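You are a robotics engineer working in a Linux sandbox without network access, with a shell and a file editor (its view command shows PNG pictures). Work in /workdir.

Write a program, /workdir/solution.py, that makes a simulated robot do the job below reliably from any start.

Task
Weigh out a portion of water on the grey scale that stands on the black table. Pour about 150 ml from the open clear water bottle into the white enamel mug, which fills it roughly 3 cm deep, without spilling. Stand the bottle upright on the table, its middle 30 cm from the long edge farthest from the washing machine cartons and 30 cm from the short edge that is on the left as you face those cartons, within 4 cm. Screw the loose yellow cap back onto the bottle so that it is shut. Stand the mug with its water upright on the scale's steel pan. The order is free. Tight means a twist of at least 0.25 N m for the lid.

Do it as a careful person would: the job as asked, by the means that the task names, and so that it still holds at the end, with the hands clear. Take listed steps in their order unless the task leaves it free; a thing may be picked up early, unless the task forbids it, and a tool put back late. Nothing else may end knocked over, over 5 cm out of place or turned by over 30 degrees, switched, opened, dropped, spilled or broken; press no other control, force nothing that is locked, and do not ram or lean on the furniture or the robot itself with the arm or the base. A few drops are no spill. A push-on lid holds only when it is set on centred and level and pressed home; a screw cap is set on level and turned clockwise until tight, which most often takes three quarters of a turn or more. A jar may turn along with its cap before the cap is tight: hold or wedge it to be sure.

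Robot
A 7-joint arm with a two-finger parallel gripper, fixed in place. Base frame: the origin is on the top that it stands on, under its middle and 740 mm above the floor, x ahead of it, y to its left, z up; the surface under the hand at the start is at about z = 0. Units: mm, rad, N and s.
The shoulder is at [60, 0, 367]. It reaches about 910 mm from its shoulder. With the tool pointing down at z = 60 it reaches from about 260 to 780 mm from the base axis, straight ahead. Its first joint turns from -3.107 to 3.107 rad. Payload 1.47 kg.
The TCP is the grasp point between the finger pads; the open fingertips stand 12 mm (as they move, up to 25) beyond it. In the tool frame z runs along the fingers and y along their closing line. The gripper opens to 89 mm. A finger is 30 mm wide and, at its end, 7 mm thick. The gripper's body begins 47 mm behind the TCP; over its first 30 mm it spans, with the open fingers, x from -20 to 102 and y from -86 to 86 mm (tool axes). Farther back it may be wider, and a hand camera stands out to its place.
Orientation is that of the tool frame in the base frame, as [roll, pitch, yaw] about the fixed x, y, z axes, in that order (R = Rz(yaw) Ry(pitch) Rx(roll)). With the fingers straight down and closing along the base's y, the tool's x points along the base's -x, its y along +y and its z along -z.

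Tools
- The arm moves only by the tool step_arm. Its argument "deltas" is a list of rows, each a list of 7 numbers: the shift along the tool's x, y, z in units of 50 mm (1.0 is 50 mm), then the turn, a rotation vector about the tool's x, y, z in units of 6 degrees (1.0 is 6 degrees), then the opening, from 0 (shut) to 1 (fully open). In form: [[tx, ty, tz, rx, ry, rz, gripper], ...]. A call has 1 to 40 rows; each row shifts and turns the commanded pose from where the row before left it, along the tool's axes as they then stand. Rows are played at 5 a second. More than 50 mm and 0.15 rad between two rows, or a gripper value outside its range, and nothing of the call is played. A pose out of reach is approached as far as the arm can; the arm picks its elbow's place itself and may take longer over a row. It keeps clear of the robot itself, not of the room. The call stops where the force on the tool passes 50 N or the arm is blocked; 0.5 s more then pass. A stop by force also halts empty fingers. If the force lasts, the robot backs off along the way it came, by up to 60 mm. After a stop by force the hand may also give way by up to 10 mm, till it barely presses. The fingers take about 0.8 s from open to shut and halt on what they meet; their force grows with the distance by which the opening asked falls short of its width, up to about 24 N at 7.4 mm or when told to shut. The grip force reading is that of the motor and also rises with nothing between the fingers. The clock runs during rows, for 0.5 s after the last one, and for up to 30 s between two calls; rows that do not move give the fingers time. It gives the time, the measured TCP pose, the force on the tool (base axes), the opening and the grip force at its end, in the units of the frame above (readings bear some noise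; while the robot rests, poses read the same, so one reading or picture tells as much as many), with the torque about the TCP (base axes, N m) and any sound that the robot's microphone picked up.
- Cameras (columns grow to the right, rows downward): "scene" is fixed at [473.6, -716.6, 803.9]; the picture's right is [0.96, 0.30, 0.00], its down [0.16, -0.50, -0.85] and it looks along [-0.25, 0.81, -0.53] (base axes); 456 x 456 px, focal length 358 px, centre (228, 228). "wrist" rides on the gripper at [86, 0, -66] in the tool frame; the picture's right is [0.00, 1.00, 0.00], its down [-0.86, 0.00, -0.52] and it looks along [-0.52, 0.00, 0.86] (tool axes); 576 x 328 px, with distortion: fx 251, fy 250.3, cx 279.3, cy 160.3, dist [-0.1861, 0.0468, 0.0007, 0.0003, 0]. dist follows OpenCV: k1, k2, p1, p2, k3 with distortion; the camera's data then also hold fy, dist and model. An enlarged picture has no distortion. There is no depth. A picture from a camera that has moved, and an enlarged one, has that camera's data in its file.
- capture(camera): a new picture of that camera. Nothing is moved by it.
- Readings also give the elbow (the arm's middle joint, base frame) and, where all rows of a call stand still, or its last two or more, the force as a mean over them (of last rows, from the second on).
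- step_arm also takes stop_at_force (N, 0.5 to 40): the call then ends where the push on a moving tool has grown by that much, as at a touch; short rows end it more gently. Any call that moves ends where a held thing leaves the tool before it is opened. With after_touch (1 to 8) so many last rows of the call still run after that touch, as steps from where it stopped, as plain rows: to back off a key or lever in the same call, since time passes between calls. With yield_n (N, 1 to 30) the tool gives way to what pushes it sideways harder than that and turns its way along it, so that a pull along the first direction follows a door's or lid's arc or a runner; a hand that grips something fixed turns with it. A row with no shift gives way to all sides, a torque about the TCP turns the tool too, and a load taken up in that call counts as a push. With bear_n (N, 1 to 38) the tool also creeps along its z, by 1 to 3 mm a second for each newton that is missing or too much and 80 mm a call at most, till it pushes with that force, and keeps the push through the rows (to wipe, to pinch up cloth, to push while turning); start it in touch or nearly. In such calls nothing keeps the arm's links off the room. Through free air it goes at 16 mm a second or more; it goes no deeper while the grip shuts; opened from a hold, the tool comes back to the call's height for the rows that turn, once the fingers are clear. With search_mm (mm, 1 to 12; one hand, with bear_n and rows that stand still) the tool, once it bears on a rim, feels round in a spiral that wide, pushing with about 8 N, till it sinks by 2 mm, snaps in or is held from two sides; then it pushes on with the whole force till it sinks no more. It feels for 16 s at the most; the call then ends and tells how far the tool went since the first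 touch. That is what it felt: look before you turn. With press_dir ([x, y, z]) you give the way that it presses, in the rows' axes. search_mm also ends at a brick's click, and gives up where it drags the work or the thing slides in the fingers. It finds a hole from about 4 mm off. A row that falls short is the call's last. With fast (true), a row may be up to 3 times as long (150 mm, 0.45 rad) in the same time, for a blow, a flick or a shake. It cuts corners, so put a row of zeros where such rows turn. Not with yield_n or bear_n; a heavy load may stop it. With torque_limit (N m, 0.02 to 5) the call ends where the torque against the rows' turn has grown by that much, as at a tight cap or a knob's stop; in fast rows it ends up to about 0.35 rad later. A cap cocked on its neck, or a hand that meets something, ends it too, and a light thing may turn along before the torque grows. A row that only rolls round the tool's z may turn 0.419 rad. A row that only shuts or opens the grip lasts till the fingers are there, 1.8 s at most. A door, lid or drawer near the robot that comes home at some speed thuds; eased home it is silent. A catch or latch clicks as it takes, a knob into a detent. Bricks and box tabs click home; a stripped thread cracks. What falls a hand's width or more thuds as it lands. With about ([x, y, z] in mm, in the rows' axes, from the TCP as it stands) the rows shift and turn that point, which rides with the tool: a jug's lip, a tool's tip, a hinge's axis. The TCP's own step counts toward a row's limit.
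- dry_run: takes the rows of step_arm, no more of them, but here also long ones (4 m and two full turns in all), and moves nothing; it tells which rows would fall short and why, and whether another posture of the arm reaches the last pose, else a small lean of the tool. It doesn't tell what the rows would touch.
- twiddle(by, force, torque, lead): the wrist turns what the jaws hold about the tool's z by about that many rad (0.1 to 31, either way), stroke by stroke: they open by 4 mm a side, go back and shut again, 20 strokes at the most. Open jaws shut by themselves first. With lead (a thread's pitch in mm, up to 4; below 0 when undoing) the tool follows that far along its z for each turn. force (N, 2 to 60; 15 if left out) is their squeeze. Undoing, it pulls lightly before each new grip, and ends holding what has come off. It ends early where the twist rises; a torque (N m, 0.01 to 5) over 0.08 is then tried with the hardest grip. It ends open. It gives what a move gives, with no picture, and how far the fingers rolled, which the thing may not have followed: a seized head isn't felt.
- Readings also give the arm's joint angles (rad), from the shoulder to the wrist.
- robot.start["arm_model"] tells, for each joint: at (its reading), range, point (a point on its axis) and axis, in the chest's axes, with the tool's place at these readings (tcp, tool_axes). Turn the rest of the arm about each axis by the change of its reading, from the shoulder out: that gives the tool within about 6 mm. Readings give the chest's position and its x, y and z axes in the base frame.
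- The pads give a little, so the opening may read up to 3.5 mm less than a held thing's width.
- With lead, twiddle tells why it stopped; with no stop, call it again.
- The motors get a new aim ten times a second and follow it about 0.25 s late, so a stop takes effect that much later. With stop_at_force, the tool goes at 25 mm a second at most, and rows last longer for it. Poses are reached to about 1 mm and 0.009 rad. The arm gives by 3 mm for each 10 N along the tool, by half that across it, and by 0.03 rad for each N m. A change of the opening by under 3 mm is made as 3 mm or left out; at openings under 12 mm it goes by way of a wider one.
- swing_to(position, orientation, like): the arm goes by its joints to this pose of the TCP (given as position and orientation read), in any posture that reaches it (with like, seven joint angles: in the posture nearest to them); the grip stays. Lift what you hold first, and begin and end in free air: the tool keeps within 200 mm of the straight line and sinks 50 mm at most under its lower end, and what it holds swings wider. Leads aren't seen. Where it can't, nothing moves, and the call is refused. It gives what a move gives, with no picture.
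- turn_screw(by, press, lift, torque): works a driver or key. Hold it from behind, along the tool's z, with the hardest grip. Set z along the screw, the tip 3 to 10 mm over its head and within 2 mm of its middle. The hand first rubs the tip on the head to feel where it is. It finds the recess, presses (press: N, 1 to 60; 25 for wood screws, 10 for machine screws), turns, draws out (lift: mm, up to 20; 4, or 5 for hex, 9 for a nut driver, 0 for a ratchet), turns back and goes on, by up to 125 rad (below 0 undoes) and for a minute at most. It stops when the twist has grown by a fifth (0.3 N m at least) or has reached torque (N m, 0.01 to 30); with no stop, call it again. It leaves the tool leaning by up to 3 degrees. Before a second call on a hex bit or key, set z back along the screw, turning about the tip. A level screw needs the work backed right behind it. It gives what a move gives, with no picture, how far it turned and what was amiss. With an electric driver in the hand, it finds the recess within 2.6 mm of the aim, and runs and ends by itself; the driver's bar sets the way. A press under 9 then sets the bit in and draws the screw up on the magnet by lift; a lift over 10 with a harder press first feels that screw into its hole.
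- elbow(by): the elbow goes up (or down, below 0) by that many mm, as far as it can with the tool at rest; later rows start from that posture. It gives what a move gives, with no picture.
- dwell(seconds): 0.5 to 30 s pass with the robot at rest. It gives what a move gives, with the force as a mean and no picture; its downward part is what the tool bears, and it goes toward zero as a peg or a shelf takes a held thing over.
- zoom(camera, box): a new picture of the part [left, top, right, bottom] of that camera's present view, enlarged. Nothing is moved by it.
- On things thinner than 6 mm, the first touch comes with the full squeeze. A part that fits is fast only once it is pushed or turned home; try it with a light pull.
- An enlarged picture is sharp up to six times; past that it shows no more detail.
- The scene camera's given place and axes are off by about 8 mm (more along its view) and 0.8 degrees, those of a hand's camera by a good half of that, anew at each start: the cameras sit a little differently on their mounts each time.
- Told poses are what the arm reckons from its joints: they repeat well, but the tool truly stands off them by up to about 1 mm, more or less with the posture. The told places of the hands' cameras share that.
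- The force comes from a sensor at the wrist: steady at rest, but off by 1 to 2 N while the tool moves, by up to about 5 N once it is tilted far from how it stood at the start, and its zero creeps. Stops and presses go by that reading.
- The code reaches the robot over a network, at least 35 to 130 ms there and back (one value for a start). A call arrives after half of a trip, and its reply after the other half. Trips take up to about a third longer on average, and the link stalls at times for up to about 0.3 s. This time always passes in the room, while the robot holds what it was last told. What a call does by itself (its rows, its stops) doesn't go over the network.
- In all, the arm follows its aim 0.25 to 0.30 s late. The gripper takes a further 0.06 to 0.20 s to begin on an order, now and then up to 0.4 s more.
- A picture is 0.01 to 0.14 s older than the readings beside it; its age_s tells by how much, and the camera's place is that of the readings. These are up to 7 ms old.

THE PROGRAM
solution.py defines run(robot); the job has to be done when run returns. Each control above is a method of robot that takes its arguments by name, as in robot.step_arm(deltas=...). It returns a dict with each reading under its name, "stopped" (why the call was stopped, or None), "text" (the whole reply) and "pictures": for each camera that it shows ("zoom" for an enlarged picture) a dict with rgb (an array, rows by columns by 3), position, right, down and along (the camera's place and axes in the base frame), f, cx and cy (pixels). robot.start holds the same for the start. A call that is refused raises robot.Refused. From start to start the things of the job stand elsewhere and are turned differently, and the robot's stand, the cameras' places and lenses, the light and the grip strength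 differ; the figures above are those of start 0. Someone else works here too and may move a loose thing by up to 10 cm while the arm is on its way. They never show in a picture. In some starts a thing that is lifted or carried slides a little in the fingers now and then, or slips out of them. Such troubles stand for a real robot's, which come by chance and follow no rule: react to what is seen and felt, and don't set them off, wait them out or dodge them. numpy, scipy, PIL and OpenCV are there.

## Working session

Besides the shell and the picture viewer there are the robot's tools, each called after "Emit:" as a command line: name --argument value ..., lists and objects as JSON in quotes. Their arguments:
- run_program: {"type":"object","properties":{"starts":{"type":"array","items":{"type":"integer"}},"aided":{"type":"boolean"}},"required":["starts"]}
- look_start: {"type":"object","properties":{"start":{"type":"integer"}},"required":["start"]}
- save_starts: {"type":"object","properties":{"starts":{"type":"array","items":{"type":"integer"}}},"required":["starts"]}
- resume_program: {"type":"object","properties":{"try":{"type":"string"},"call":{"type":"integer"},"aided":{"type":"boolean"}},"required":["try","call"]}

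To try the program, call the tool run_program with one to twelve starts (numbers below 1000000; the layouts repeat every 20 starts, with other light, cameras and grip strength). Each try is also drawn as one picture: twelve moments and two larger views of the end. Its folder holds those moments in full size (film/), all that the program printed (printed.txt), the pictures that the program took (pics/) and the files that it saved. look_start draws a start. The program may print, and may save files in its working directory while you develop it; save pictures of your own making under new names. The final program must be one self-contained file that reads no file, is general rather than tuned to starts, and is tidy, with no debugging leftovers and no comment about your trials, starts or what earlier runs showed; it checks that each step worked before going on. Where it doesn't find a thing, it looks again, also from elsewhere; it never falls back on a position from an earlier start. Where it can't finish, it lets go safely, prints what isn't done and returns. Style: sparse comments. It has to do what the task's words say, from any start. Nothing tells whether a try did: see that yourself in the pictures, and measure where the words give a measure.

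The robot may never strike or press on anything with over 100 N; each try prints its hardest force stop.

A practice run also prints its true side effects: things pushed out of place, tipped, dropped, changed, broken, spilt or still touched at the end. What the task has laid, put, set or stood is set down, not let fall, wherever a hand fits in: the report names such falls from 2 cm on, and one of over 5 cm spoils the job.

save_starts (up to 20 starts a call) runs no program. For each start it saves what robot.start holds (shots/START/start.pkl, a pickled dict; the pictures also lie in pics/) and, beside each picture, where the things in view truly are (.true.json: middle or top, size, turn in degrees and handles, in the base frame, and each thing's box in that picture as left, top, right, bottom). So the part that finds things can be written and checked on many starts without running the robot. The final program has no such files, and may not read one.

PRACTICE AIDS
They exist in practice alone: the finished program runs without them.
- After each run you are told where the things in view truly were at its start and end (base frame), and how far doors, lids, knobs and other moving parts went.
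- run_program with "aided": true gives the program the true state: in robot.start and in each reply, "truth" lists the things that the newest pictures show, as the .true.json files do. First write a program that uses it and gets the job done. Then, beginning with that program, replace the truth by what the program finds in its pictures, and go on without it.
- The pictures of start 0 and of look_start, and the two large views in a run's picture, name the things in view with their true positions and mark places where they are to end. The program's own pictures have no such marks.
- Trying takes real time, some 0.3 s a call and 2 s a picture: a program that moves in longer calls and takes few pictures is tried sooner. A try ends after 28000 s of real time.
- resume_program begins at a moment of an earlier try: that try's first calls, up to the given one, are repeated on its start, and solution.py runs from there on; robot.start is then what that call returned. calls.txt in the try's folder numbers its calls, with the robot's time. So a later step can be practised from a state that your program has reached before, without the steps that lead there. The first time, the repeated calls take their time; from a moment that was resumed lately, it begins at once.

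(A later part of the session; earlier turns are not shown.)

```bash
cd /workdir && ls -la . src dev runs | head -150
```

```text
.:
total 56
drwxr-xr-x  8 agent agent  4096 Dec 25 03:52 .
drwxr-xr-x 22 root  root   4096 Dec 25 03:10 ..
drwxr-xr-x  2 agent agent  4096 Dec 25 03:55 dev
drwxr-xr-x  2 agent agent  4096 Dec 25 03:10 pics
drwxr-xr-x 31 agent agent  4096 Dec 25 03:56 runs
drwxr-xr-x 22 agent agent  4096 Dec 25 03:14 shots
-rw-r--r--  1 agent agent 18329 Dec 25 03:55 solution.py
drwxr-xr-x  2 agent agent  4096 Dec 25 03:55 src
drwxr-xr-x  3 agent agent  4096 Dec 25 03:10 start0

dev:
total 15820
drwxr-xr-x 2 agent agent    4096 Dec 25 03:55 .
drwxr-xr-x 8 agent agent    4096 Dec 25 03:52 ..
-rw-r--r-- 1 agent agent     753 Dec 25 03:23 am.py
-rw-r--r-- 1 agent agent    2160 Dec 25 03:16 base0.py
-rw-r--r-- 1 agent agent    2323 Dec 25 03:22 common.py
-rw-r--r-- 1 agent agent     993 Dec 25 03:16 e1.py
-rw-r--r-- 1 agent agent    1682 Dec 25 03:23 e2.py
-rw-r--r-- 1 agent agent     970 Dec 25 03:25 e3.py
-rw-r--r-- 1 agent agent    1162 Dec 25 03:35 e4.py
-rw-r--r-- 1 agent agent    1188 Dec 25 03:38 e5.py
-rw-r--r-- 1 agent agent    1268 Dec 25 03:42 e6.py
-rw-r--r-- 1 agent agent    2016 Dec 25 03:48 e7.py
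-rw-r--r-- 1 agent agent     271 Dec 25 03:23 h.py
-rw-r--r-- 1 agent agent    1336 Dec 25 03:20 kin0.py
-rw-r--r-- 1 agent agent 3947640 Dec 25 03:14 m_scene_0.png
-rw-r--r-- 1 agent agent 2565901 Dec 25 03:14 m_scene_12.png
-rw-r--r-- 1 agent agent 3311526 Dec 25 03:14 m_wrist_0.png
-rw-r--r-- 1 agent agent 2228641 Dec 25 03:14 m_wrist_12.png
-rw-r--r-- 1 agent agent     432 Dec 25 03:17 mk.py
-rw-r--r-- 1 agent agent     540 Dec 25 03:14 mont.py
-rw-r--r-- 1 agent agent     224 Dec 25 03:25 sc0.py
-rw-r--r-- 1 agent agent     554 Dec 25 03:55 survey.py
-rw-r--r-- 1 agent agent     732 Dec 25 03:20 t1.py
-rw-r--r-- 1 agent agent    1036 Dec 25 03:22 t2.py
-rw-r--r-- 1 agent agent     705 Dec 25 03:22 t3.py
-rw-r--r-- 1 agent agent     873 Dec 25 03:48 t4.py
-rw-r--r-- 1 agent agent    2181 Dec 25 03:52 t5.py
-rw-r--r-- 1 agent agent 2660860 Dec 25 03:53 v.png
-rw-r--r-- 1 agent agent 1378919 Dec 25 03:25 v2.png

runs:
total 124
drwxr-xr-x 31 agent agent 4096 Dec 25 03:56 .
drwxr-xr-x  8 agent agent 4096 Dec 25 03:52 ..
drwxr-xr-x  3 agent agent 4096 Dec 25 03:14 002_start1
drwxr-xr-x  4 agent agent 4096 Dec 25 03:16 003_start0
drwxr-xr-x  3 agent agent 4096 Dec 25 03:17 004_start2
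drwxr-xr-x  3 agent agent 4096 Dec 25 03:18 005_start5
drwxr-xr-x  3 agent agent 4096 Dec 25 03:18 006_start7
drwxr-xr-x  3 agent agent 4096 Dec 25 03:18 007_start8
drwxr-xr-x  3 agent agent 4096 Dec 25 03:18 008_start9
drwxr-xr-x  3 agent agent 4096 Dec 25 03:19 009_start13
drwxr-xr-x  3 agent agent 4096 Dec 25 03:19 010_start16
drwxr-xr-x  3 agent agent 4096 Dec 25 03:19 011_start17
drwxr-xr-x  3 agent agent 4096 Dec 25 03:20 012_start18
drwxr-xr-x  4 agent agent 4096 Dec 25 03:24 013_start0
drwxr-xr-x  4 agent agent 4096 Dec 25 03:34 014_start0
drwxr-xr-x  4 agent agent 4096 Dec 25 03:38 015_start0
drwxr-xr-x  4 agent agent 4096 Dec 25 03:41 016_start0
drwxr-xr-x  4 agent agent 4096 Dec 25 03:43 017_start0
drwxr-xr-x  4 agent agent 4096 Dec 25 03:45 018_start0
drwxr-xr-x  4 agent agent 4096 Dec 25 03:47 019_start0
drwxr-xr-x  3 agent agent 4096 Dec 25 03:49 020_start0
drwxr-xr-x  4 agent agent 4096 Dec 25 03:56 021_start0
drwxr-xr-x  4 agent agent 4096 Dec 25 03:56 021_start1
drwxr-xr-x  4 agent agent 4096 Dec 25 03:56 021_start2
drwxr-xr-x  4 agent agent 4096 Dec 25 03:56 021_start3
drwxr-xr-x  4 agent agent 4096 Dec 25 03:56 021_start4
drwxr-xr-x  4 agent agent 4096 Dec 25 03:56 021_start5
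drwxr-xr-x  4 agent agent 4096 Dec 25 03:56 021_start6
drwxr-xr-x  4 agent agent 4096 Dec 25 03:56 021_start7
drwxr-xr-x  4 agent agent 4096 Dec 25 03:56 021_start8
drwxr-xr-x  4 agent agent 4096 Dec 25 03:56 021_start9

src:
total 32
drwxr-xr-x 2 agent agent  4096 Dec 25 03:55 .
drwxr-xr-x 8 agent agent  4096 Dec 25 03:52 ..
-rw-r--r-- 1 agent agent  2077 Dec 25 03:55 00_head.py
-rw-r--r-- 1 agent agent 11109 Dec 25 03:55 10_kin.py
-rw-r--r-- 1 agent agent  4589 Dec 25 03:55 20_arm.py
```

```bash
cd /workdir && cat src/00_head.py src/10_kin.py src/20_arm.py dev/survey.py
```

```text
"""Weigh out 150 ml of water into the mug on the scale, cap the bottle and stand it at its place."""
import itertools

import cv2
import numpy as np
from scipy.optimize import least_squares
from scipy.spatial.transform import Rotation

# Sizes of the things, in mm.
TABLE = np.array([1200.0, 800.0])
GOAL_INSET = 300.0
PAN = np.array([300.0, 230.0])
PAN_Z = 105.0
MUG_R, MUG_H = 43.0, 80.0
BOTTLE_R, BOTTLE_H = 32.0, 213.0
RING_Z = 200.0
CAP_R, CAP_H = 16.0, 13.0
PORTION = 150.0
FULL_OPEN = 88.8
SHOULDER = np.array([60.0, 0.0])
UP = np.array([0.0, 0.0, 1.0])


class Failed(Exception):
    """A step could not be done."""


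class Stopped(Failed):
    """A move ended early or could not begin."""


def unit(v):
    v = np.asarray(v, float)
    return v / np.linalg.norm(v, axis=-1, keepdims=True)


def norm(v):
    return np.linalg.norm(v, axis=-1)


def wrap(a):
    return (a + np.pi) % (2 * np.pi) - np.pi


def rot(v):
    v = np.asarray(v, float)
    return Rotation.from_rotvec(v.reshape(-1, 3)).as_matrix().reshape(v.shape[:-1] + (3, 3))


def rotvec(R):
    return Rotation.from_matrix(R.reshape(-1, 3, 3)).as_rotvec().reshape(R.shape[:-1])


def rot_z(a):
    return rot(np.asarray(a, float)[..., None] * UP)


def turn(R, v):
    return (R @ np.asarray(v, float)[..., None])[..., 0]


def heading(a):
    return np.stack([np.cos(a), np.sin(a)], -1)


def azimuth(p):
    return np.arctan2(p[..., 1] - SHOULDER[1], p[..., 0] - SHOULDER[0])


def at_height(xy, z):
    xy = np.asarray(xy, float)[..., :2]
    shape = np.broadcast_shapes(xy.shape[:-1], np.shape(z))
    return np.concatenate([np.broadcast_to(xy, shape + (2,)), np.broadcast_to(z, shape)[..., None]], -1)


def hand(yaw, lean=0.0):
    """Tool axes: fingers down and camera toward yaw, then the fingers leaned toward the camera's side."""
    return rot_z(yaw) @ rot(np.asarray(lean, float)[..., None] * [0, -1, 0]) @ np.diag([1.0, -1.0, -1.0])


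def grid(*axes):
    return [a.ravel() for a in np.meshgrid(*axes, indexing="ij")]


def circle(count):
    return np.arange(count) * 2 * np.pi / count


# ---------------------------------------------------------------- kinematics and clearance

# Spheres (link, x, y, z, radius) that cover the arm with all joints at zero.
LINK_SPHERES = np.array([
    (2, 60, 50, 367, 50), (2, 60, 95, 365, 50), (2, 60, 95, 420, 48), (2, 60, 90, 470, 48), (2, 60, 45, 480, 48),
    (2, 60, 0, 490, 48), (2, 60, 0, 540, 46), (3, 75, 10, 595, 50), (3, 112, 0, 660, 50), (3, 108, 45, 650, 50),
    (4, 112, -45, 660, 48), (4, 112, -85, 660, 46), (4, 75, -80, 715, 42), (4, 40, -50, 770, 46),
    (4, 35, 0, 735, 48), (4, 35, 0, 785, 48), (4, 35, 0, 830, 46), (5, 35, 0, 872, 46), (5, 35, -35, 910, 36),
    (5, 35, -65, 950, 32), (5, 35, -62, 1002, 42), (6, 35, -25, 1002, 42), (6, 35, 15, 1002, 44),
    (6, -5, 5, 1002, 44), (6, -41, 0, 985, 47), (6, -41, 0, 1035, 42), (7, -41, 0, 1085, 41)], float)
# Spheres (x, y, z, radius) of the gripper's body and its camera, in tool axes.
HAND_SPHERES = np.array([
    (0, 0, -125, 40), (0, 22, -92, 32), (0, -22, -92, 32), (0, 24, -64, 24), (0, -24, -64, 24),
    (-42, 0, -105, 22), (0, 50, -160, 14), (0, -50, -160, 14), (50, 0, -100, 13), (70, 0, -85, 13),
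    (90, 0, -68, 20)], float)
NOTHING = np.zeros((0, 4))


def prism(xy, z0, z1, half=(0, 0), radius=0.0, yaw=0.0):
    """An upright box with rounded corners; with no half sizes, a cylinder."""
    return np.array([xy[0], xy[1], z0, z1, half[0], half[1], radius, yaw], float)


OWN_STAND = [prism((-2, 38), 0, 100, (140, 176)), prism((-105, 170), 0, 900, radius=36),
             prism(SHOULDER, 0, 420, radius=56)]


def distance(points, shapes):
    """Distance from each point to the nearest of the prisms."""
    best = np.full(points.shape[:-1], 1e4, points.dtype)
    for x, y, z0, z1, hx, hy, radius, yaw in np.reshape(shapes, (-1, 8)).tolist():
        dx, dy = points[..., 0] - x, points[..., 1] - y
        if hx or hy:
            c, s = float(np.cos(yaw)), float(np.sin(yaw))
            a, b = np.abs(c * dx + s * dy) - hx, np.abs(c * dy - s * dx) - hy
            side = np.hypot(np.maximum(a, 0), np.maximum(b, 0)) + np.minimum(np.maximum(a, b), 0) - radius
        else:
            side = np.hypot(dx, dy) - radius
        top = np.maximum(z0 - points[..., 2], points[..., 2] - z1)
        gap = np.hypot(np.maximum(side, 0), np.maximum(top, 0)) + np.minimum(np.maximum(side, top), 0)
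        best = np.minimum(best, gap)
    return best


class Space:
    """What a move has to keep clear of, and what the hand looks like meanwhile."""

    def __init__(self, shapes, width=FULL_OPEN, load=NOTHING):
        self.shapes = shapes
        y = width / 2
        fingers = [(0, side * (y + out), z, 17) for side in (1, -1) for out, z in ((25, -55), (15, -25), (4, 6))]
        self.tool = np.vstack([HAND_SPHERES, fingers, load])


class Kinematics:
    def __init__(self, model, chest):
        self.lo, self.hi = np.array(model["range"]).T
        self._set(np.array(model["point"]) + chest, unit(model["axis"]), np.array(model["tcp"]) + chest,
                  Rotation.from_matrix(np.array(model["tool_axes"]).T).as_matrix())
        p, R, points, axes, _ = self.forward(-np.array([model["at"]]))
        self._set(points[0], axes[0], p[0], R[0])
        self.link = LINK_SPHERES[:, 0].astype(int) - 1
        self.random = np.random.default_rng(1)

    def _set(self, points, axes, tcp, tool):
        self.points, self.axes, self.tcp, self.tool = points, axes, tcp, tool
        self.skew = np.array([np.cross(np.eye(3), a) for a in axes])

    def forward(self, q):
        R, t = np.eye(3), np.zeros((len(q), 3))
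        points, axes, links = [], [], []
        for i, K in enumerate(self.skew):
            points.append(R @ self.points[i] + t)
            R = R @ (np.eye(3) + np.sin(q[:, i, None, None]) * K + (1 - np.cos(q[:, i, None, None])) * (K @ K))
            t = points[-1] - R @ self.points[i]
            axes.append(R @ self.axes[i])
            links.append((R, t))
        return R @ self.tcp + t, R @ self.tool, np.stack(points, 1), np.stack(axes, 1), links

    def jacobian(self, q):
        p, R, points, axes, _ = self.forward(q)
        return p, R, np.concatenate([np.cross(axes, p[:, None] - points), axes], 2).transpose(0, 2, 1)

    def solve(self, q, p, R, rounds, rest=None):
        """Least-motion inverse kinematics, as the arm itself moves; gives the joints and the miss in mm."""
        scale = np.array([1 / 300] * 3 + [1] * 3)
        for k in range(rounds + 1):
            p0, R0, J = self.jacobian(q)
            E = R @ R0.transpose(0, 2, 1)
            twist = np.stack([E[:, 2, 1] - E[:, 1, 2], E[:, 0, 2] - E[:, 2, 0], E[:, 1, 0] - E[:, 0, 1]], 1) / 2
            angle = np.arctan2(norm(twist), (np.trace(E, axis1=1, axis2=2) - 1) / 2)
            error = np.hstack([p - p0, twist * (angle / (norm(twist) + 1e-9))[:, None]]) * scale
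            if k == rounds:
                return q, 300 * norm(error)
            J = J * scale[:, None]
            pull = 0.25 * (rest - q) if rest is not None and k < rounds - 7 else np.zeros_like(q)
            Jt = J.transpose(0, 2, 1)
            step = pull + (Jt @ np.linalg.solve(J @ Jt + 1e-4 * np.eye(6), (error - turn(J, pull))[..., None]))[..., 0]
            q = np.clip(q + step / np.maximum(1, np.abs(step).max(1, keepdims=True) / 0.5), self.lo, self.hi)

    def postures(self, p, R, tries):
        """Different postures for each pose, and the number of the pose that each belongs to."""
        index = np.repeat(np.arange(len(p)), tries)
        swivel = self.random.uniform(-0.9, 0.9, len(index))
        rest = np.tile([0, 0.4, 0, 1.8, 0, 0.8, 0], (len(index), 1))
        rest[:, 0], rest[:, 2] = azimuth(p[index]) + swivel, -0.8 * swivel
        seed = rest + self.random.uniform(-1, 1, rest.shape) * [0, 0, 0, 0, 2.7, 1.2, 2.4]
        rest[:, 4:] = 0.5 * (seed[:, 4:] + rest[:, 4:])
        q, miss = self.solve(seed, p[index], R[index], 22, rest)
        good = (miss < 0.5) & (self.slack(q) > 0.05)
        return q[good], index[good]

    def slack(self, q):
        return np.minimum(q - self.lo, self.hi - q).min(-1)

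    def clearance(self, q, space):
        p, R, _, _, links = self.forward(q)
        parts = [LINK_SPHERES[self.link == i, 1:4] @ A.transpose(0, 2, 1) + t[:, None] for i, (A, t) in enumerate(links)]
        centre = np.concatenate(parts + [space.tool[:, :3] @ R.transpose(0, 2, 1) + p[:, None]], 1).astype(np.float32)
        radius = np.r_[LINK_SPHERES[:, 4], space.tool[:, 3]].astype(np.float32)
        link = np.r_[self.link, np.full(len(space.tool), 7)]
        body = slice(0, len(LINK_SPHERES) + len(HAND_SPHERES))
        gaps = [centre[:, body, 2] - radius[body], distance(centre, space.shapes) - radius,
                distance(centre[:, link >= 3], OWN_STAND) - radius[link >= 3],
                distance(centre[:, link < 3], OWN_STAND[:2]) - radius[link < 3]]
        for a, b in ((link <= 2, link >= 4), ((link == 3) | (link == 4), link == 7)):
            A, B = centre[:, a], centre[:, b]
            square = (A * A).sum(2)[:, :, None] + (B * B).sum(2)[:, None] - 2 * A @ B.transpose(0, 2, 1)
            gaps.append((np.sqrt(np.maximum(square, 0)) - radius[a, None] - radius[b]).min(2) + 5)
        return np.min([g.min(1) for g in gaps], 0)

    def follow(self, q, path, space, margin=None):
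        """Follows paths (points, axes) from these postures. Gives the last postures and, for each path, its
        margin: the least clearance in mm, in which nearness to a joint's end counts too. Below 0 it fails."""
        q = q.copy()
        margin = np.full(len(q), 40.0) if margin is None else margin.copy()
        points, axes = path
        for k in range(points.shape[1]):
            live = np.flatnonzero(margin > 0)
            if not len(live):
                break
            new, miss = self.solve(q[live], points[live, k], axes[live, k], 2)
            leap = np.abs(new - q[live]).max(1)
            room = np.min([self.clearance(new, space) - 4, 150 * (self.slack(new) - 0.04), 150 * (0.4 - leap)], 0)
            margin[live] = np.where(miss < 1, np.minimum(margin[live], room), -1)
            q[live] = new
        return q, margin

    def route(self, start, goal, space):
        """Postures that lead from start to goal, joint by joint in straight lines, or None."""
        ends = self.clearance(np.array([start, goal]), space)

        def free(a, b):
            t = np.linspace(0, 1, int(np.abs(a - b).max() / 0.06) + 2)[:, None]
            q = a + (b - a) * t
            need = np.minimum.reduce([ends[0] - 2 + 40 * np.abs(q - start).max(1),
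                                      ends[1] - 2 + 40 * np.abs(q - goal).max(1), np.full(len(q), 25)])
            return bool(np.all(self.clearance(q, space) >= need))

        if free(start, goal):
            return [goal]
        trees = [[(start, None)], [(goal, None)]]
        low, high = np.minimum(start, goal) - 0.8, np.maximum(start, goal) + 0.8
        low[[1, 3]] = np.minimum(low[[1, 3]], [-0.8, 0.9])
        for k in range(1500):
            aim = np.clip(self.random.uniform(low, high), self.lo + 0.1, self.hi - 0.1)
            reached = []
            for tree in (trees[k % 2], trees[1 - k % 2]):
                near = tree[int(np.argmin([norm(node[0] - aim) for node in tree]))]
                if not reached:
                    aim = near[0] + (aim - near[0]) * min(1, 0.7 / norm(aim - near[0]))
                if not free(near[0], aim):
                    break
                tree.append((aim, near))
                reached.append(tree[-1])
            if len(reached) == 2:
                chains = [[], []]
                for chain, node in zip(chains, reached[::1 - 2 * (k % 2)]):
                    while node:
                        chain.append(node[0])
                        node = node[1]
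                todo, way = chains[0][::-1] + chains[1][1:], [start]
                while len(todo) > 1:
                    far = next((j for j in range(len(todo) - 1, 1, -1) if free(todo[0], todo[j])), 1)
                    todo = todo[far:]
                    way.append(todo[0])
                return way[1:]
        return None


def line(p0, p1, R, count):
    t = np.arange(1, count + 1)[:, None] / count
    points = p0[:, None] + (p1 - p0)[:, None] * t
    return points, np.broadcast_to(R[:, None], points.shape + (3,))


def arc(p0, p1, R, spin, count):
    """A path round the shoulder from p0 to p1, on which the tool spins about the vertical by spin."""
    t = np.arange(1, count + 1) / count
    r0, r1 = norm(p0[:, :2] - SHOULDER)[:, None], norm(p1[:, :2] - SHOULDER)[:, None]
    a0, a1 = azimuth(p0)[:, None], azimuth(p1)[:, None]
    xy = SHOULDER + (r0 + (r1 - r0) * t)[..., None] * heading(a0 + (a1 - a0) * t)
    return at_height(xy, p0[:, 2:] + (p1 - p0)[:, 2:] * t), rot_z(spin[:, None] * t) @ R[:, None]


def spin_on_the_spot(p, R, spin, count):
    return arc(p, p, R, np.broadcast_to(spin, len(p)), count)


def join(*paths):
    return tuple(np.concatenate(part, 1) for part in zip(*paths))


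def pick(path, index):
    return path[0][index], path[1][index]


# ---------------------------------------------------------------- the arm

class Arm:
    """Moves the arm. aim is the commanded pose, of which every row is a change; p and R are the measured one."""

    def __init__(self, robot):
        self.robot = robot
        self.kin = Kinematics(robot.start["arm_model"], np.array(robot.start["chest position"]))
        self.note(robot.start)
        self.aim = self.p, self.R
        self.opening = 1.0

    def note(self, reply):
        self.p = np.array(reply["position"], float)
        self.R = Rotation.from_euler("xyz", reply["orientation"]).as_matrix()
        self.q = np.array(reply["joint angles"], float)
        self.width = reply["gripper_width"]
        self.force = np.array(reply.get("mean force") or reply["contact_force"], float)
        self.torque = np.array(reply["wrist_torque"], float)
        self.clock = reply["clock"]
        return reply

    def rest(self, seconds=0.5):
        self.note(self.robot.dwell(seconds=seconds))
        return self.force

    def sync(self):
        self.rest()
        self.aim = self.p, self.R

    def rows(self, poses):
        p, R = self.aim
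        rows = []
        for p1, R1 in poses:
            rows.append(np.r_[R.T @ (p1 - p) / 50, np.degrees(rotvec(R.T @ R1)) / 6, self.opening].tolist())
            p, R = p1, R1
        return rows

    def play(self, poses, **options):
        """One row for each pose. Gives the reason for a stop, or None."""
        for first in range(0, len(poses), 40):
            part = poses[first:first + 40]
            stopped = self.note(self.robot.step_arm(deltas=self.rows(part), **options))["stopped"]
            if stopped:
                self.sync()
                return stopped
            self.aim = part[-1]
        return None

    def timed(self, path, speed, rate):
        """Poses along a path, five a second, easing in and out."""
        points = np.vstack([self.aim[0], np.reshape(path[0], (-1, 3))])
        axes = np.concatenate([[self.aim[1]], np.reshape(path[1], (-1, 3, 3))])
        turns = rotvec(axes[:-1].transpose(0, 2, 1) @ axes[1:])
        time = np.r_[0, np.cumsum(np.maximum(norm(np.diff(points, axis=0)) / speed, norm(turns) / rate) * 5 + 1e-6)]
        count = int(time[-1]) + (3 if time[-1] > 1 else 1)
        pace = np.minimum(np.minimum(np.arange(1, count + 1), np.arange(count, 0, -1)) / 2, 1)
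        poses = []
        for s in np.interp(np.cumsum(pace) / pace.sum() * time[-1], time, np.arange(len(time))):
            i = min(int(s), len(turns) - 1)
            poses.append((points[i] + (points[i + 1] - points[i]) * (s - i), axes[i] @ rot(turns[i] * (s - i))))
        return poses

    def travel(self, path, speed=140.0, rate=0.55):
        stopped = self.play(self.timed(path, speed, rate))
        if stopped:
            raise Stopped(stopped)

    def move(self, p, R=None, speed=140.0, rate=0.55):
        self.travel((p, self.aim[1] if R is None else R), speed, rate)

    def move_exactly(self, p, R, speed=100.0):
        self.move(p, R, speed)
        for _ in range(3):
            self.sync()
            if norm(self.p - p) < 0.5 and norm(rotvec(self.R.T @ R)) < 0.005:
                break
            self.move(p, R)

    def touch(self, depth, force, step=1.2):
        """Goes down until the force has grown by that much; tells whether it has."""
        p, R = self.aim
        count = int(np.ceil(depth / step))
        return bool(self.play([(p - UP * depth * (k + 1) / count, R) for k in range(count)], stop_at_force=force))

    def grip(self, width):
        self.opening = float(np.clip(width / FULL_OPEN, 0, 1))
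        self.play([self.aim])

    def swing(self, goal, space):
        way = self.kin.route(self.q, goal, space)
        if way is None:
            raise Stopped("no clear way for the arm")
        start = self.q
        for end in way:
            hops = int(np.abs(end - start).max() / 0.9) + 1
            for q in np.linspace(start, end, hops + 1)[1:]:
                p, R = self.kin.forward(q[None])[:2]
                try:
                    reply = self.note(self.robot.swing_to(
                        position=p[0].tolist(), orientation=Rotation.from_matrix(R[0]).as_euler("xyz").tolist(),
                        like=q.tolist()))
                except self.robot.Refused as refusal:
                    self.sync()
                    raise Stopped(str(refusal))
                if reply["stopped"]:
                    self.sync()
                    raise Stopped(reply["stopped"])
            start = end
        self.sync()


def run(robot):
    A=Arm(robot)
    A.move(at_height(A.p,560))
    space=Space([prism((x,y),0,430,(400,400)) for x,y in ((650,0),(250,600),(250,-600))])
    az=np.radians(np.arange(-90,91,30))
    if azimuth(A.p)>0: az=az[::-1]
    for a in az:
        p=at_height(SHOULDER+430*heading(a),615); R=hand(a,np.radians(41))
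        q,miss=A.kin.solve(np.array([[a,-0.2,0,1.6,0,0.8,0]]),p[None],R[None],20)
        A.swing(q[0],space); robot.capture(camera='wrist')
        print(A.clock,q[0].round(2),A.q,A.force,A.torque)
    robot.capture(camera='scene')
```

```bash
cd /workdir && cat dev/common.py dev/mk.py dev/e7.py dev/am.py | cut -c1-220
```

```text
import json, cv2
exec(open('/workdir/dev/base0.py').read()); exec(open('/workdir/dev/kin0.py').read())
np.set_printoptions(precision=2,suppress=True,linewidth=160)
S=[pickle.load(open(f'/workdir/shots/{i}/start.pkl','rb')) for i in range(20)]
def TR(i):
    T={}
    for c in ('scene','wrist'):
        for t in json.load(open(f'/workdir/shots/{i}/pics/000_{c}.true.json'))['things']: T[t['name']]=t
    return T
def loadpic(f):
    c=json.load(open(f.replace('.png','.json'))); c={k:(np.array(v) if isinstance(v,list) else v) for k,v in c.items()}
    c['rgb']=cv2.imread(f)[...,::-1].copy(); return c
def proj(c,P):
    P=np.asarray(P,float); d=P-c['position']; w=np.maximum(d@c['along'],1e-3); x=d@c['right']/w; y=d@c['down']/w
    if 'dist' in c:
        k1,k2,p1,p2,k3=c['dist']; r2=x*x+y*y; k=1+k1*r2+k2*r2*r2
        x,y=x*k+2*p1*x*y+p2*(r2+2*x*x), y*k+p1*(r2+2*y*y)+2*p2*x*y
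    return np.stack([c['cx']+c['f']*x,c['cy']+c.get('fy',c['f'])*y],-1)
def rect(c,z,x0,x1,y0,y1,res,gamma=0.6,grid=100):
    X,Y=np.meshgrid(np.arange(x0,x1,res),np.arange(y1,y0,-res))
    uv=proj(c,np.dstack([X,Y,np.full(X.shape,z)])).astype(np.float32)
    im=cv2.remap(c['rgb'],uv[...,0],uv[...,1],cv2.INTER_LINEAR)
    im=(255*(im/255.)**gamma).astype(np.uint8)
    for x in range(int(np.ceil(x0/grid))*grid,x1,grid):
        for y in range(int(np.ceil(y0/grid))*grid,y1,grid):
            cv2.circle(im,(int((x-x0)/res),int((y1-y)/res)),3 if x==0 and y==0 else 1,(255,0,0),-1)
    return im
def save(f,im): cv2.imwrite(f,np.ascontiguousarray(im[...,::-1]))
def ray(c,uv):
    uv=np.asarray(uv,float).reshape(-1,1,2)
    Kk=np.array([[c['f'],0,c['cx']],[0,c.get('fy',c['f']),c['cy']],[0,0,1]])
    xy=cv2.undistortPointsIter(uv,Kk,np.array(c.get('dist',np.zeros(5)),float),None,None,(3,50,1e-9)).reshape(-1,2)
    return xy[:,:1]*c['right']+xy[:,1:]*c['down']+c['along']
def onplane(c,uv,ax,v):
    d=ray(c,uv); return c['position']+d*((v-c['position'][ax])/d[:,ax])[:,None]
def wire(im,c,lo,hi,col=(255,0,0),R=np.eye(3),t=np.zeros(3),k=1):
    import itertools
    C=[np.array(p) for p in itertools.product(*zip(lo,hi))]
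    for a,b in itertools.combinations(C,2):
        if (a!=b).sum()==1:
            uv=proj(c,np.linspace(a,b,10)@R.T+t)*k
            cv2.polylines(im,[np.round(uv*8).astype(np.int32)],False,col,1,cv2.LINE_AA,3)
import sys, cv2, numpy as np
# mk.py out cols files...
out,cols=sys.argv[1],int(sys.argv[2]); ims=[cv2.imread(f) for f in sys.argv[3:]]
H=max(i.shape[0] for i in ims); W=max(i.shape[1] for i in ims)
ims=[cv2.copyMakeBorder(i,0,H-i.shape[0],0,W-i.shape[1],cv2.BORDER_CONSTANT) for i in ims]
while len(ims)%cols: ims.append(np.zeros_like(ims[0]))
cv2.imwrite(out,np.vstack([np.hstack(ims[r:r+cols]) for r in range(0,len(ims),cols)]))
G=0.16
def run(robot):
    A=Arm(robot); g=A.g=G; LOG=[]; K=Kin(AM)
    c=np.array(truth(robot.start)['lid']['centre'][:2]); R=frame([0,0,-1],A.R[:,0])
    A.grip(g,2); A.take(robot.dwell(seconds=.5))
    for k in range(2): A.go([*c,246],R); A.take(robot.dwell(seconds=.5))
    A.go([*c,235],R,v=1.5,stop_at_force=2)
    A.take(robot.step_arm(deltas=[[0,0,-0.02,0,0,0,g]])); o=A.take(robot.dwell(seconds=2))
    F0=np.array(o['mean force']); T0=np.array(o['wrist_torque']); cmd=A.p.copy(); Rc=A.R.copy()
    _,_,J=K.jac(o['joint angles']); J=J*np.array([300,300,300,1,1,1])[:,None]
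    C=J@np.diag(1e-3/np.array([1400,1400,700,720,500,1000,1000]))@J.T+np.diag([.15,.15,.31,3e-5,3e-5,0])
    def step(d,turn=0,n=2):
        nonlocal cmd,Rc
        rows=[]
        for k in range(n):
            rv=Rc.T@d[3:]/n+[0,0,turn/n]
            rows.append([*map(float,Rc.T@d[:3]/50/n),*map(float,np.degrees(rv)/6),g]); Rc=Rc@Rot.from_rotvec(rv).as_matrix()
        cmd=cmd+d[:3]
        o=A.take(robot.step_arm(deltas=rows+[[0,0,0,0,0,0,g]]*(0 if turn else 2)))
        F=np.array(o.get('mean force',o['contact_force']))-F0; T=(np.array(o['wrist_torque'])-T0)*1000
        N=F[2]+4; cop=np.array([-A.p[2]*F[0]-T[1],-A.p[2]*F[1]+T[0]])/N
        t=truth(o); l=t['lid']; b=t['water bottle']
        print('turn' if turn else 'pres',o['position'],np.degrees(A.R[:2,2]).round(1),'w',o['gripper_width'],'F',F.round(1),'T',T.round(),'lid',l['centre'][:2],l['yaw'],l['tilt'],'rel',(l['yaw']-b['yaw']+180)%360-180,(o[
        LOG.append((cmd.copy(),Rc.copy(),A.p,A.R,F,T,o['joint angles']))
        return np.r_[F,T]
    def fix(W,N):
        e=W-[0,0,N,0,0,W[5]]
        d=C@(e*[.7,.7,1,.7,.7,0]); d[3:5]+=e[3:5]*3e-5; d[5]=0
        return d
    W=step(np.array([0,0,-1.,0,0,0]))
    for Nt in (5,12,20,28,36,42,42,42): W=step(fix(W,Nt))
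    for k in range(12): W=step(fix(W,42),0.07,2)
    pickle.dump(LOG,open('log.pkl','wb'))
    for Nt in (28,14,0): W=step(fix(W,Nt))
    step(np.array([0,0,20.,0,0,0]))
AM={'at': [-1.63014, -0.83846, 1.07547, 2.0649, 0.71314, 1.56556, 2.39721], 'range': [[-3.05433, 3.05433], [-2.02458, 2.05949], [-3.05433, 3.05433], [-0.05236, 3.15905], [-3.05433, 3.05433], [-1.65806, 3.10669], [-3.0543
```

```bash
cd /workdir && ls runs/021_start0/pics runs/021_start0 && python dev/mk.py dev/v.png 3 runs/021_start0/pics/*_wrist.png && cat shots/0/pics/000_scene.true.json | head -c 2500; cat runs/021_start0/pics/*wrist.json | head -c 1200
```

```text
runs/021_start0:
calls.txt
film
film.png
pics
printed.txt
solution.py

runs/021_start0/pics:
000_scene.json
000_scene.png
000_wrist.json
000_wrist.png
007_wrist.json
007_wrist.png
012_wrist.json
012_wrist.png
015_wrist.json
015_wrist.png
020_wrist.json
020_wrist.png
024_wrist.json
024_wrist.png
027_wrist.json
027_wrist.png
031_wrist.json
031_wrist.png
032_scene.json
032_scene.png
{"time_s": 0.0, "things": [{"name": "water bottle", "centre": [573.0, 250.0, 107.0], "size": [64.0, 64.0, 213.0], "yaw": -31.0, "tilt": 0, "foot_top_z": [0.0, 213.0], "box": [338, 238, 366, 301]}, {"name": "enamel mug", "centre": [370.0, 77.0, 40.0], "size": [118.0, 86.0, 80.0], "yaw": 83.0, "tilt": 0, "foot_top_z": [0.0, 80.0], "handles": [[376.0, 133.0, 51.0]], "box": [261, 290, 292, 331]}, {"name": "shop scale pan", "top": [250.0, 407.0, 105.0], "size": [296.0, 220.0], "yaw": 0.0}, {"name": "lid", "centre": [490.0, 120.0, 7.0], "size": [32.0, 32.0, 13.0], "yaw": 180.0, "tilt": 0, "foot_top_z": [0.0, 13.0], "box": [313, 310, 324, 321]}]}{"position": [373.8, -48.5, 457.1], "right": [0.0004, 1.0, -0.0009], "down": [0.8562, 0.0002, 0.5167], "along": [0.5167, -0.001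, -0.8562], "f": 251.0, "cx": 279.3, "cy": 160.3, "fy": 250.3, "dist": [-0.1861, 0.0468, 0.0007, 0.0003, 0], "model": "radial", "age_s": 0.028}{"position": [59.9, -452.2, 720.9], "right": [-1.0, 0.0004, 0.0001], "down": [0.0004, 0.9854, -0.1705], "along": [-0.0002, -0.1705, -0.9854], "f": 251.0, "cx": 279.3, "cy": 160.3, "fy": 250.3, "dist": [-0.1861, 0.0468, 0.0007, 0.0003, 0], "model": "radial", "age_s": 0.049}{"position": [285.6, -392.3, 721.1], "right": [-0.8674, -0.4976, 0.0017], "down": [-0.4906, 0.8546, -0.1701], "along": [0.0831, -0.1484, -0.9854], "f": 251.0, "cx": 279.3, "cy": 160.3, "fy": 250.3, "dist": [-0.1861, 0.0468, 0.0007, 0.0003, 0], "model": "radial", "age_s": 0.037}{"position": [450.6, -226.8, 720.7], "right": [-0.4999, -0.8661, 0.0015], "down": [-0.8531, 0.4921, -0.1734], "along": [0.1494, -0.088, -0.9849], "f": 251.0, "cx": 279.3, "cy": 160.3, "fy": 250.3, "dist": [-0.1861, 0.0468, 0.0007, 0.0003, 0], "model": "radial", "age_s": 0.035}{"position": [511.9, 1.0, 721.3], "right": [-0.0032, -1.0, 0.0053], "down": [-0.9854, 0.0023, -0.1703]
```

View /workdir/dev/v.png

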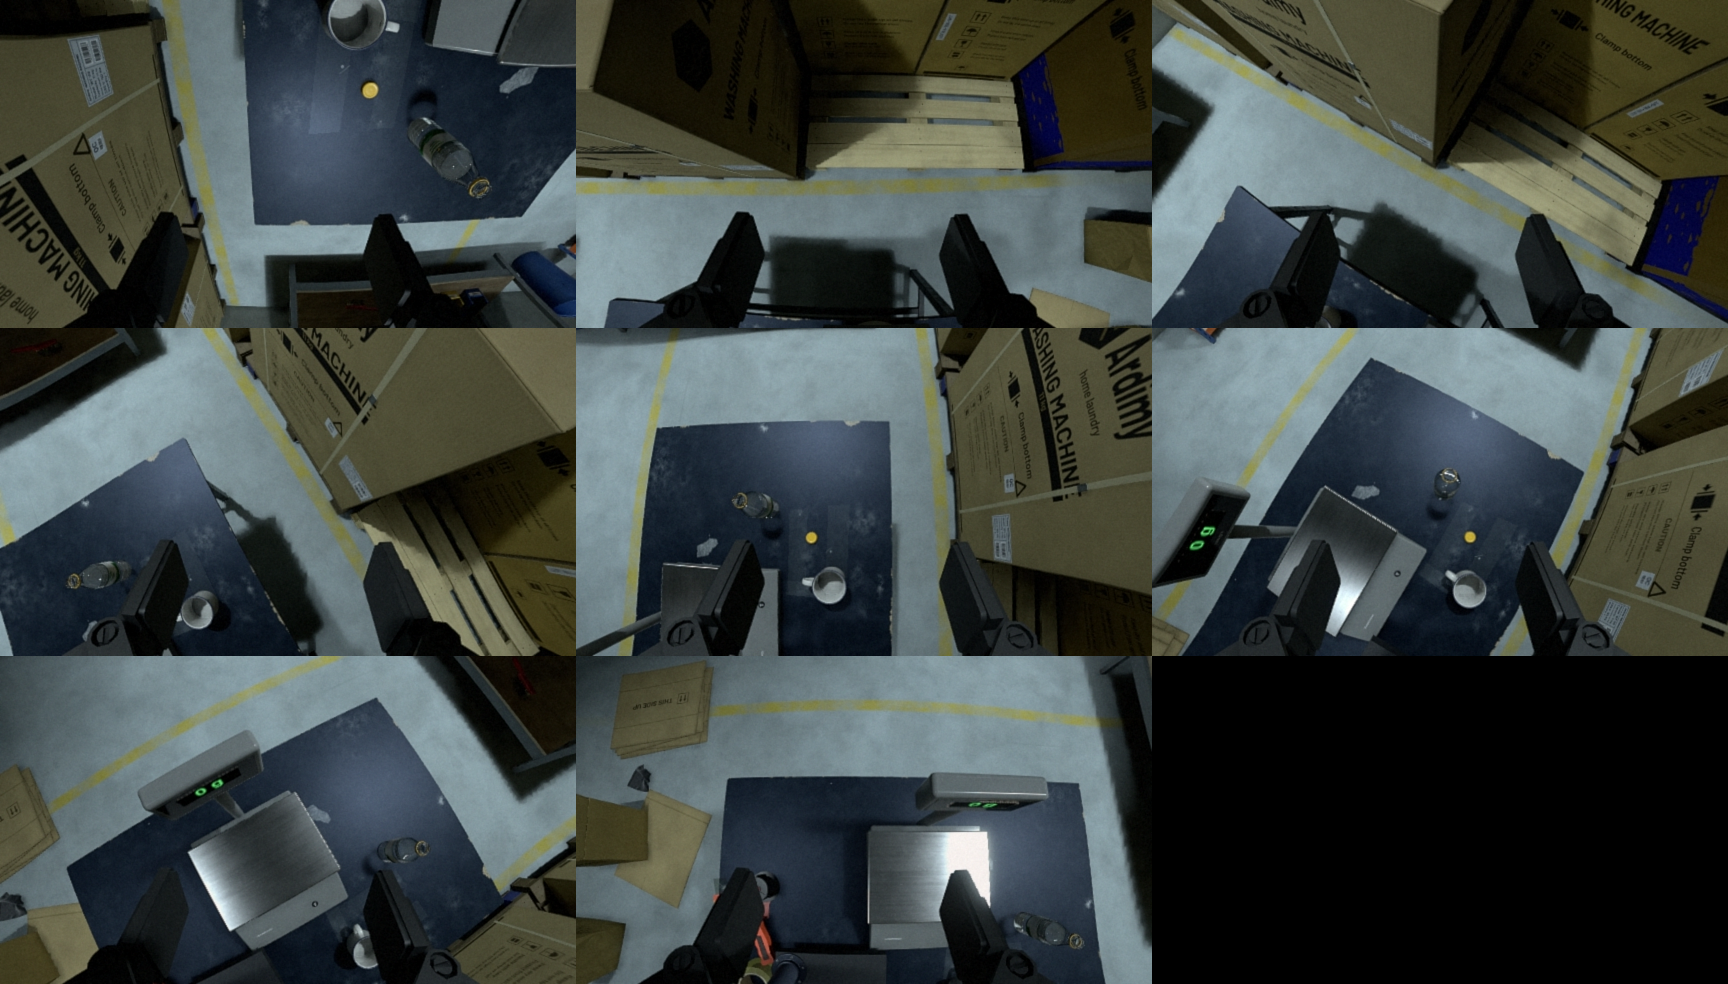

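```bash
cd /workdir && sed -i '/print(A.clock/d' dev/survey.py && cat src/00_head.py src/10_kin.py src/20_arm.py dev/survey.py > solution.py && tail -5 solution.py
```

```text
    for a in az:
        p=at_height(SHOULDER+430*heading(a),615); R=hand(a,np.radians(41))
        q,miss=A.kin.solve(np.array([[a,-0.2,0,1.6,0,0.8,0]]),p[None],R[None],20)
        A.swing(q[0],space); robot.capture(camera='wrist')
    robot.capture(camera='scene')
```

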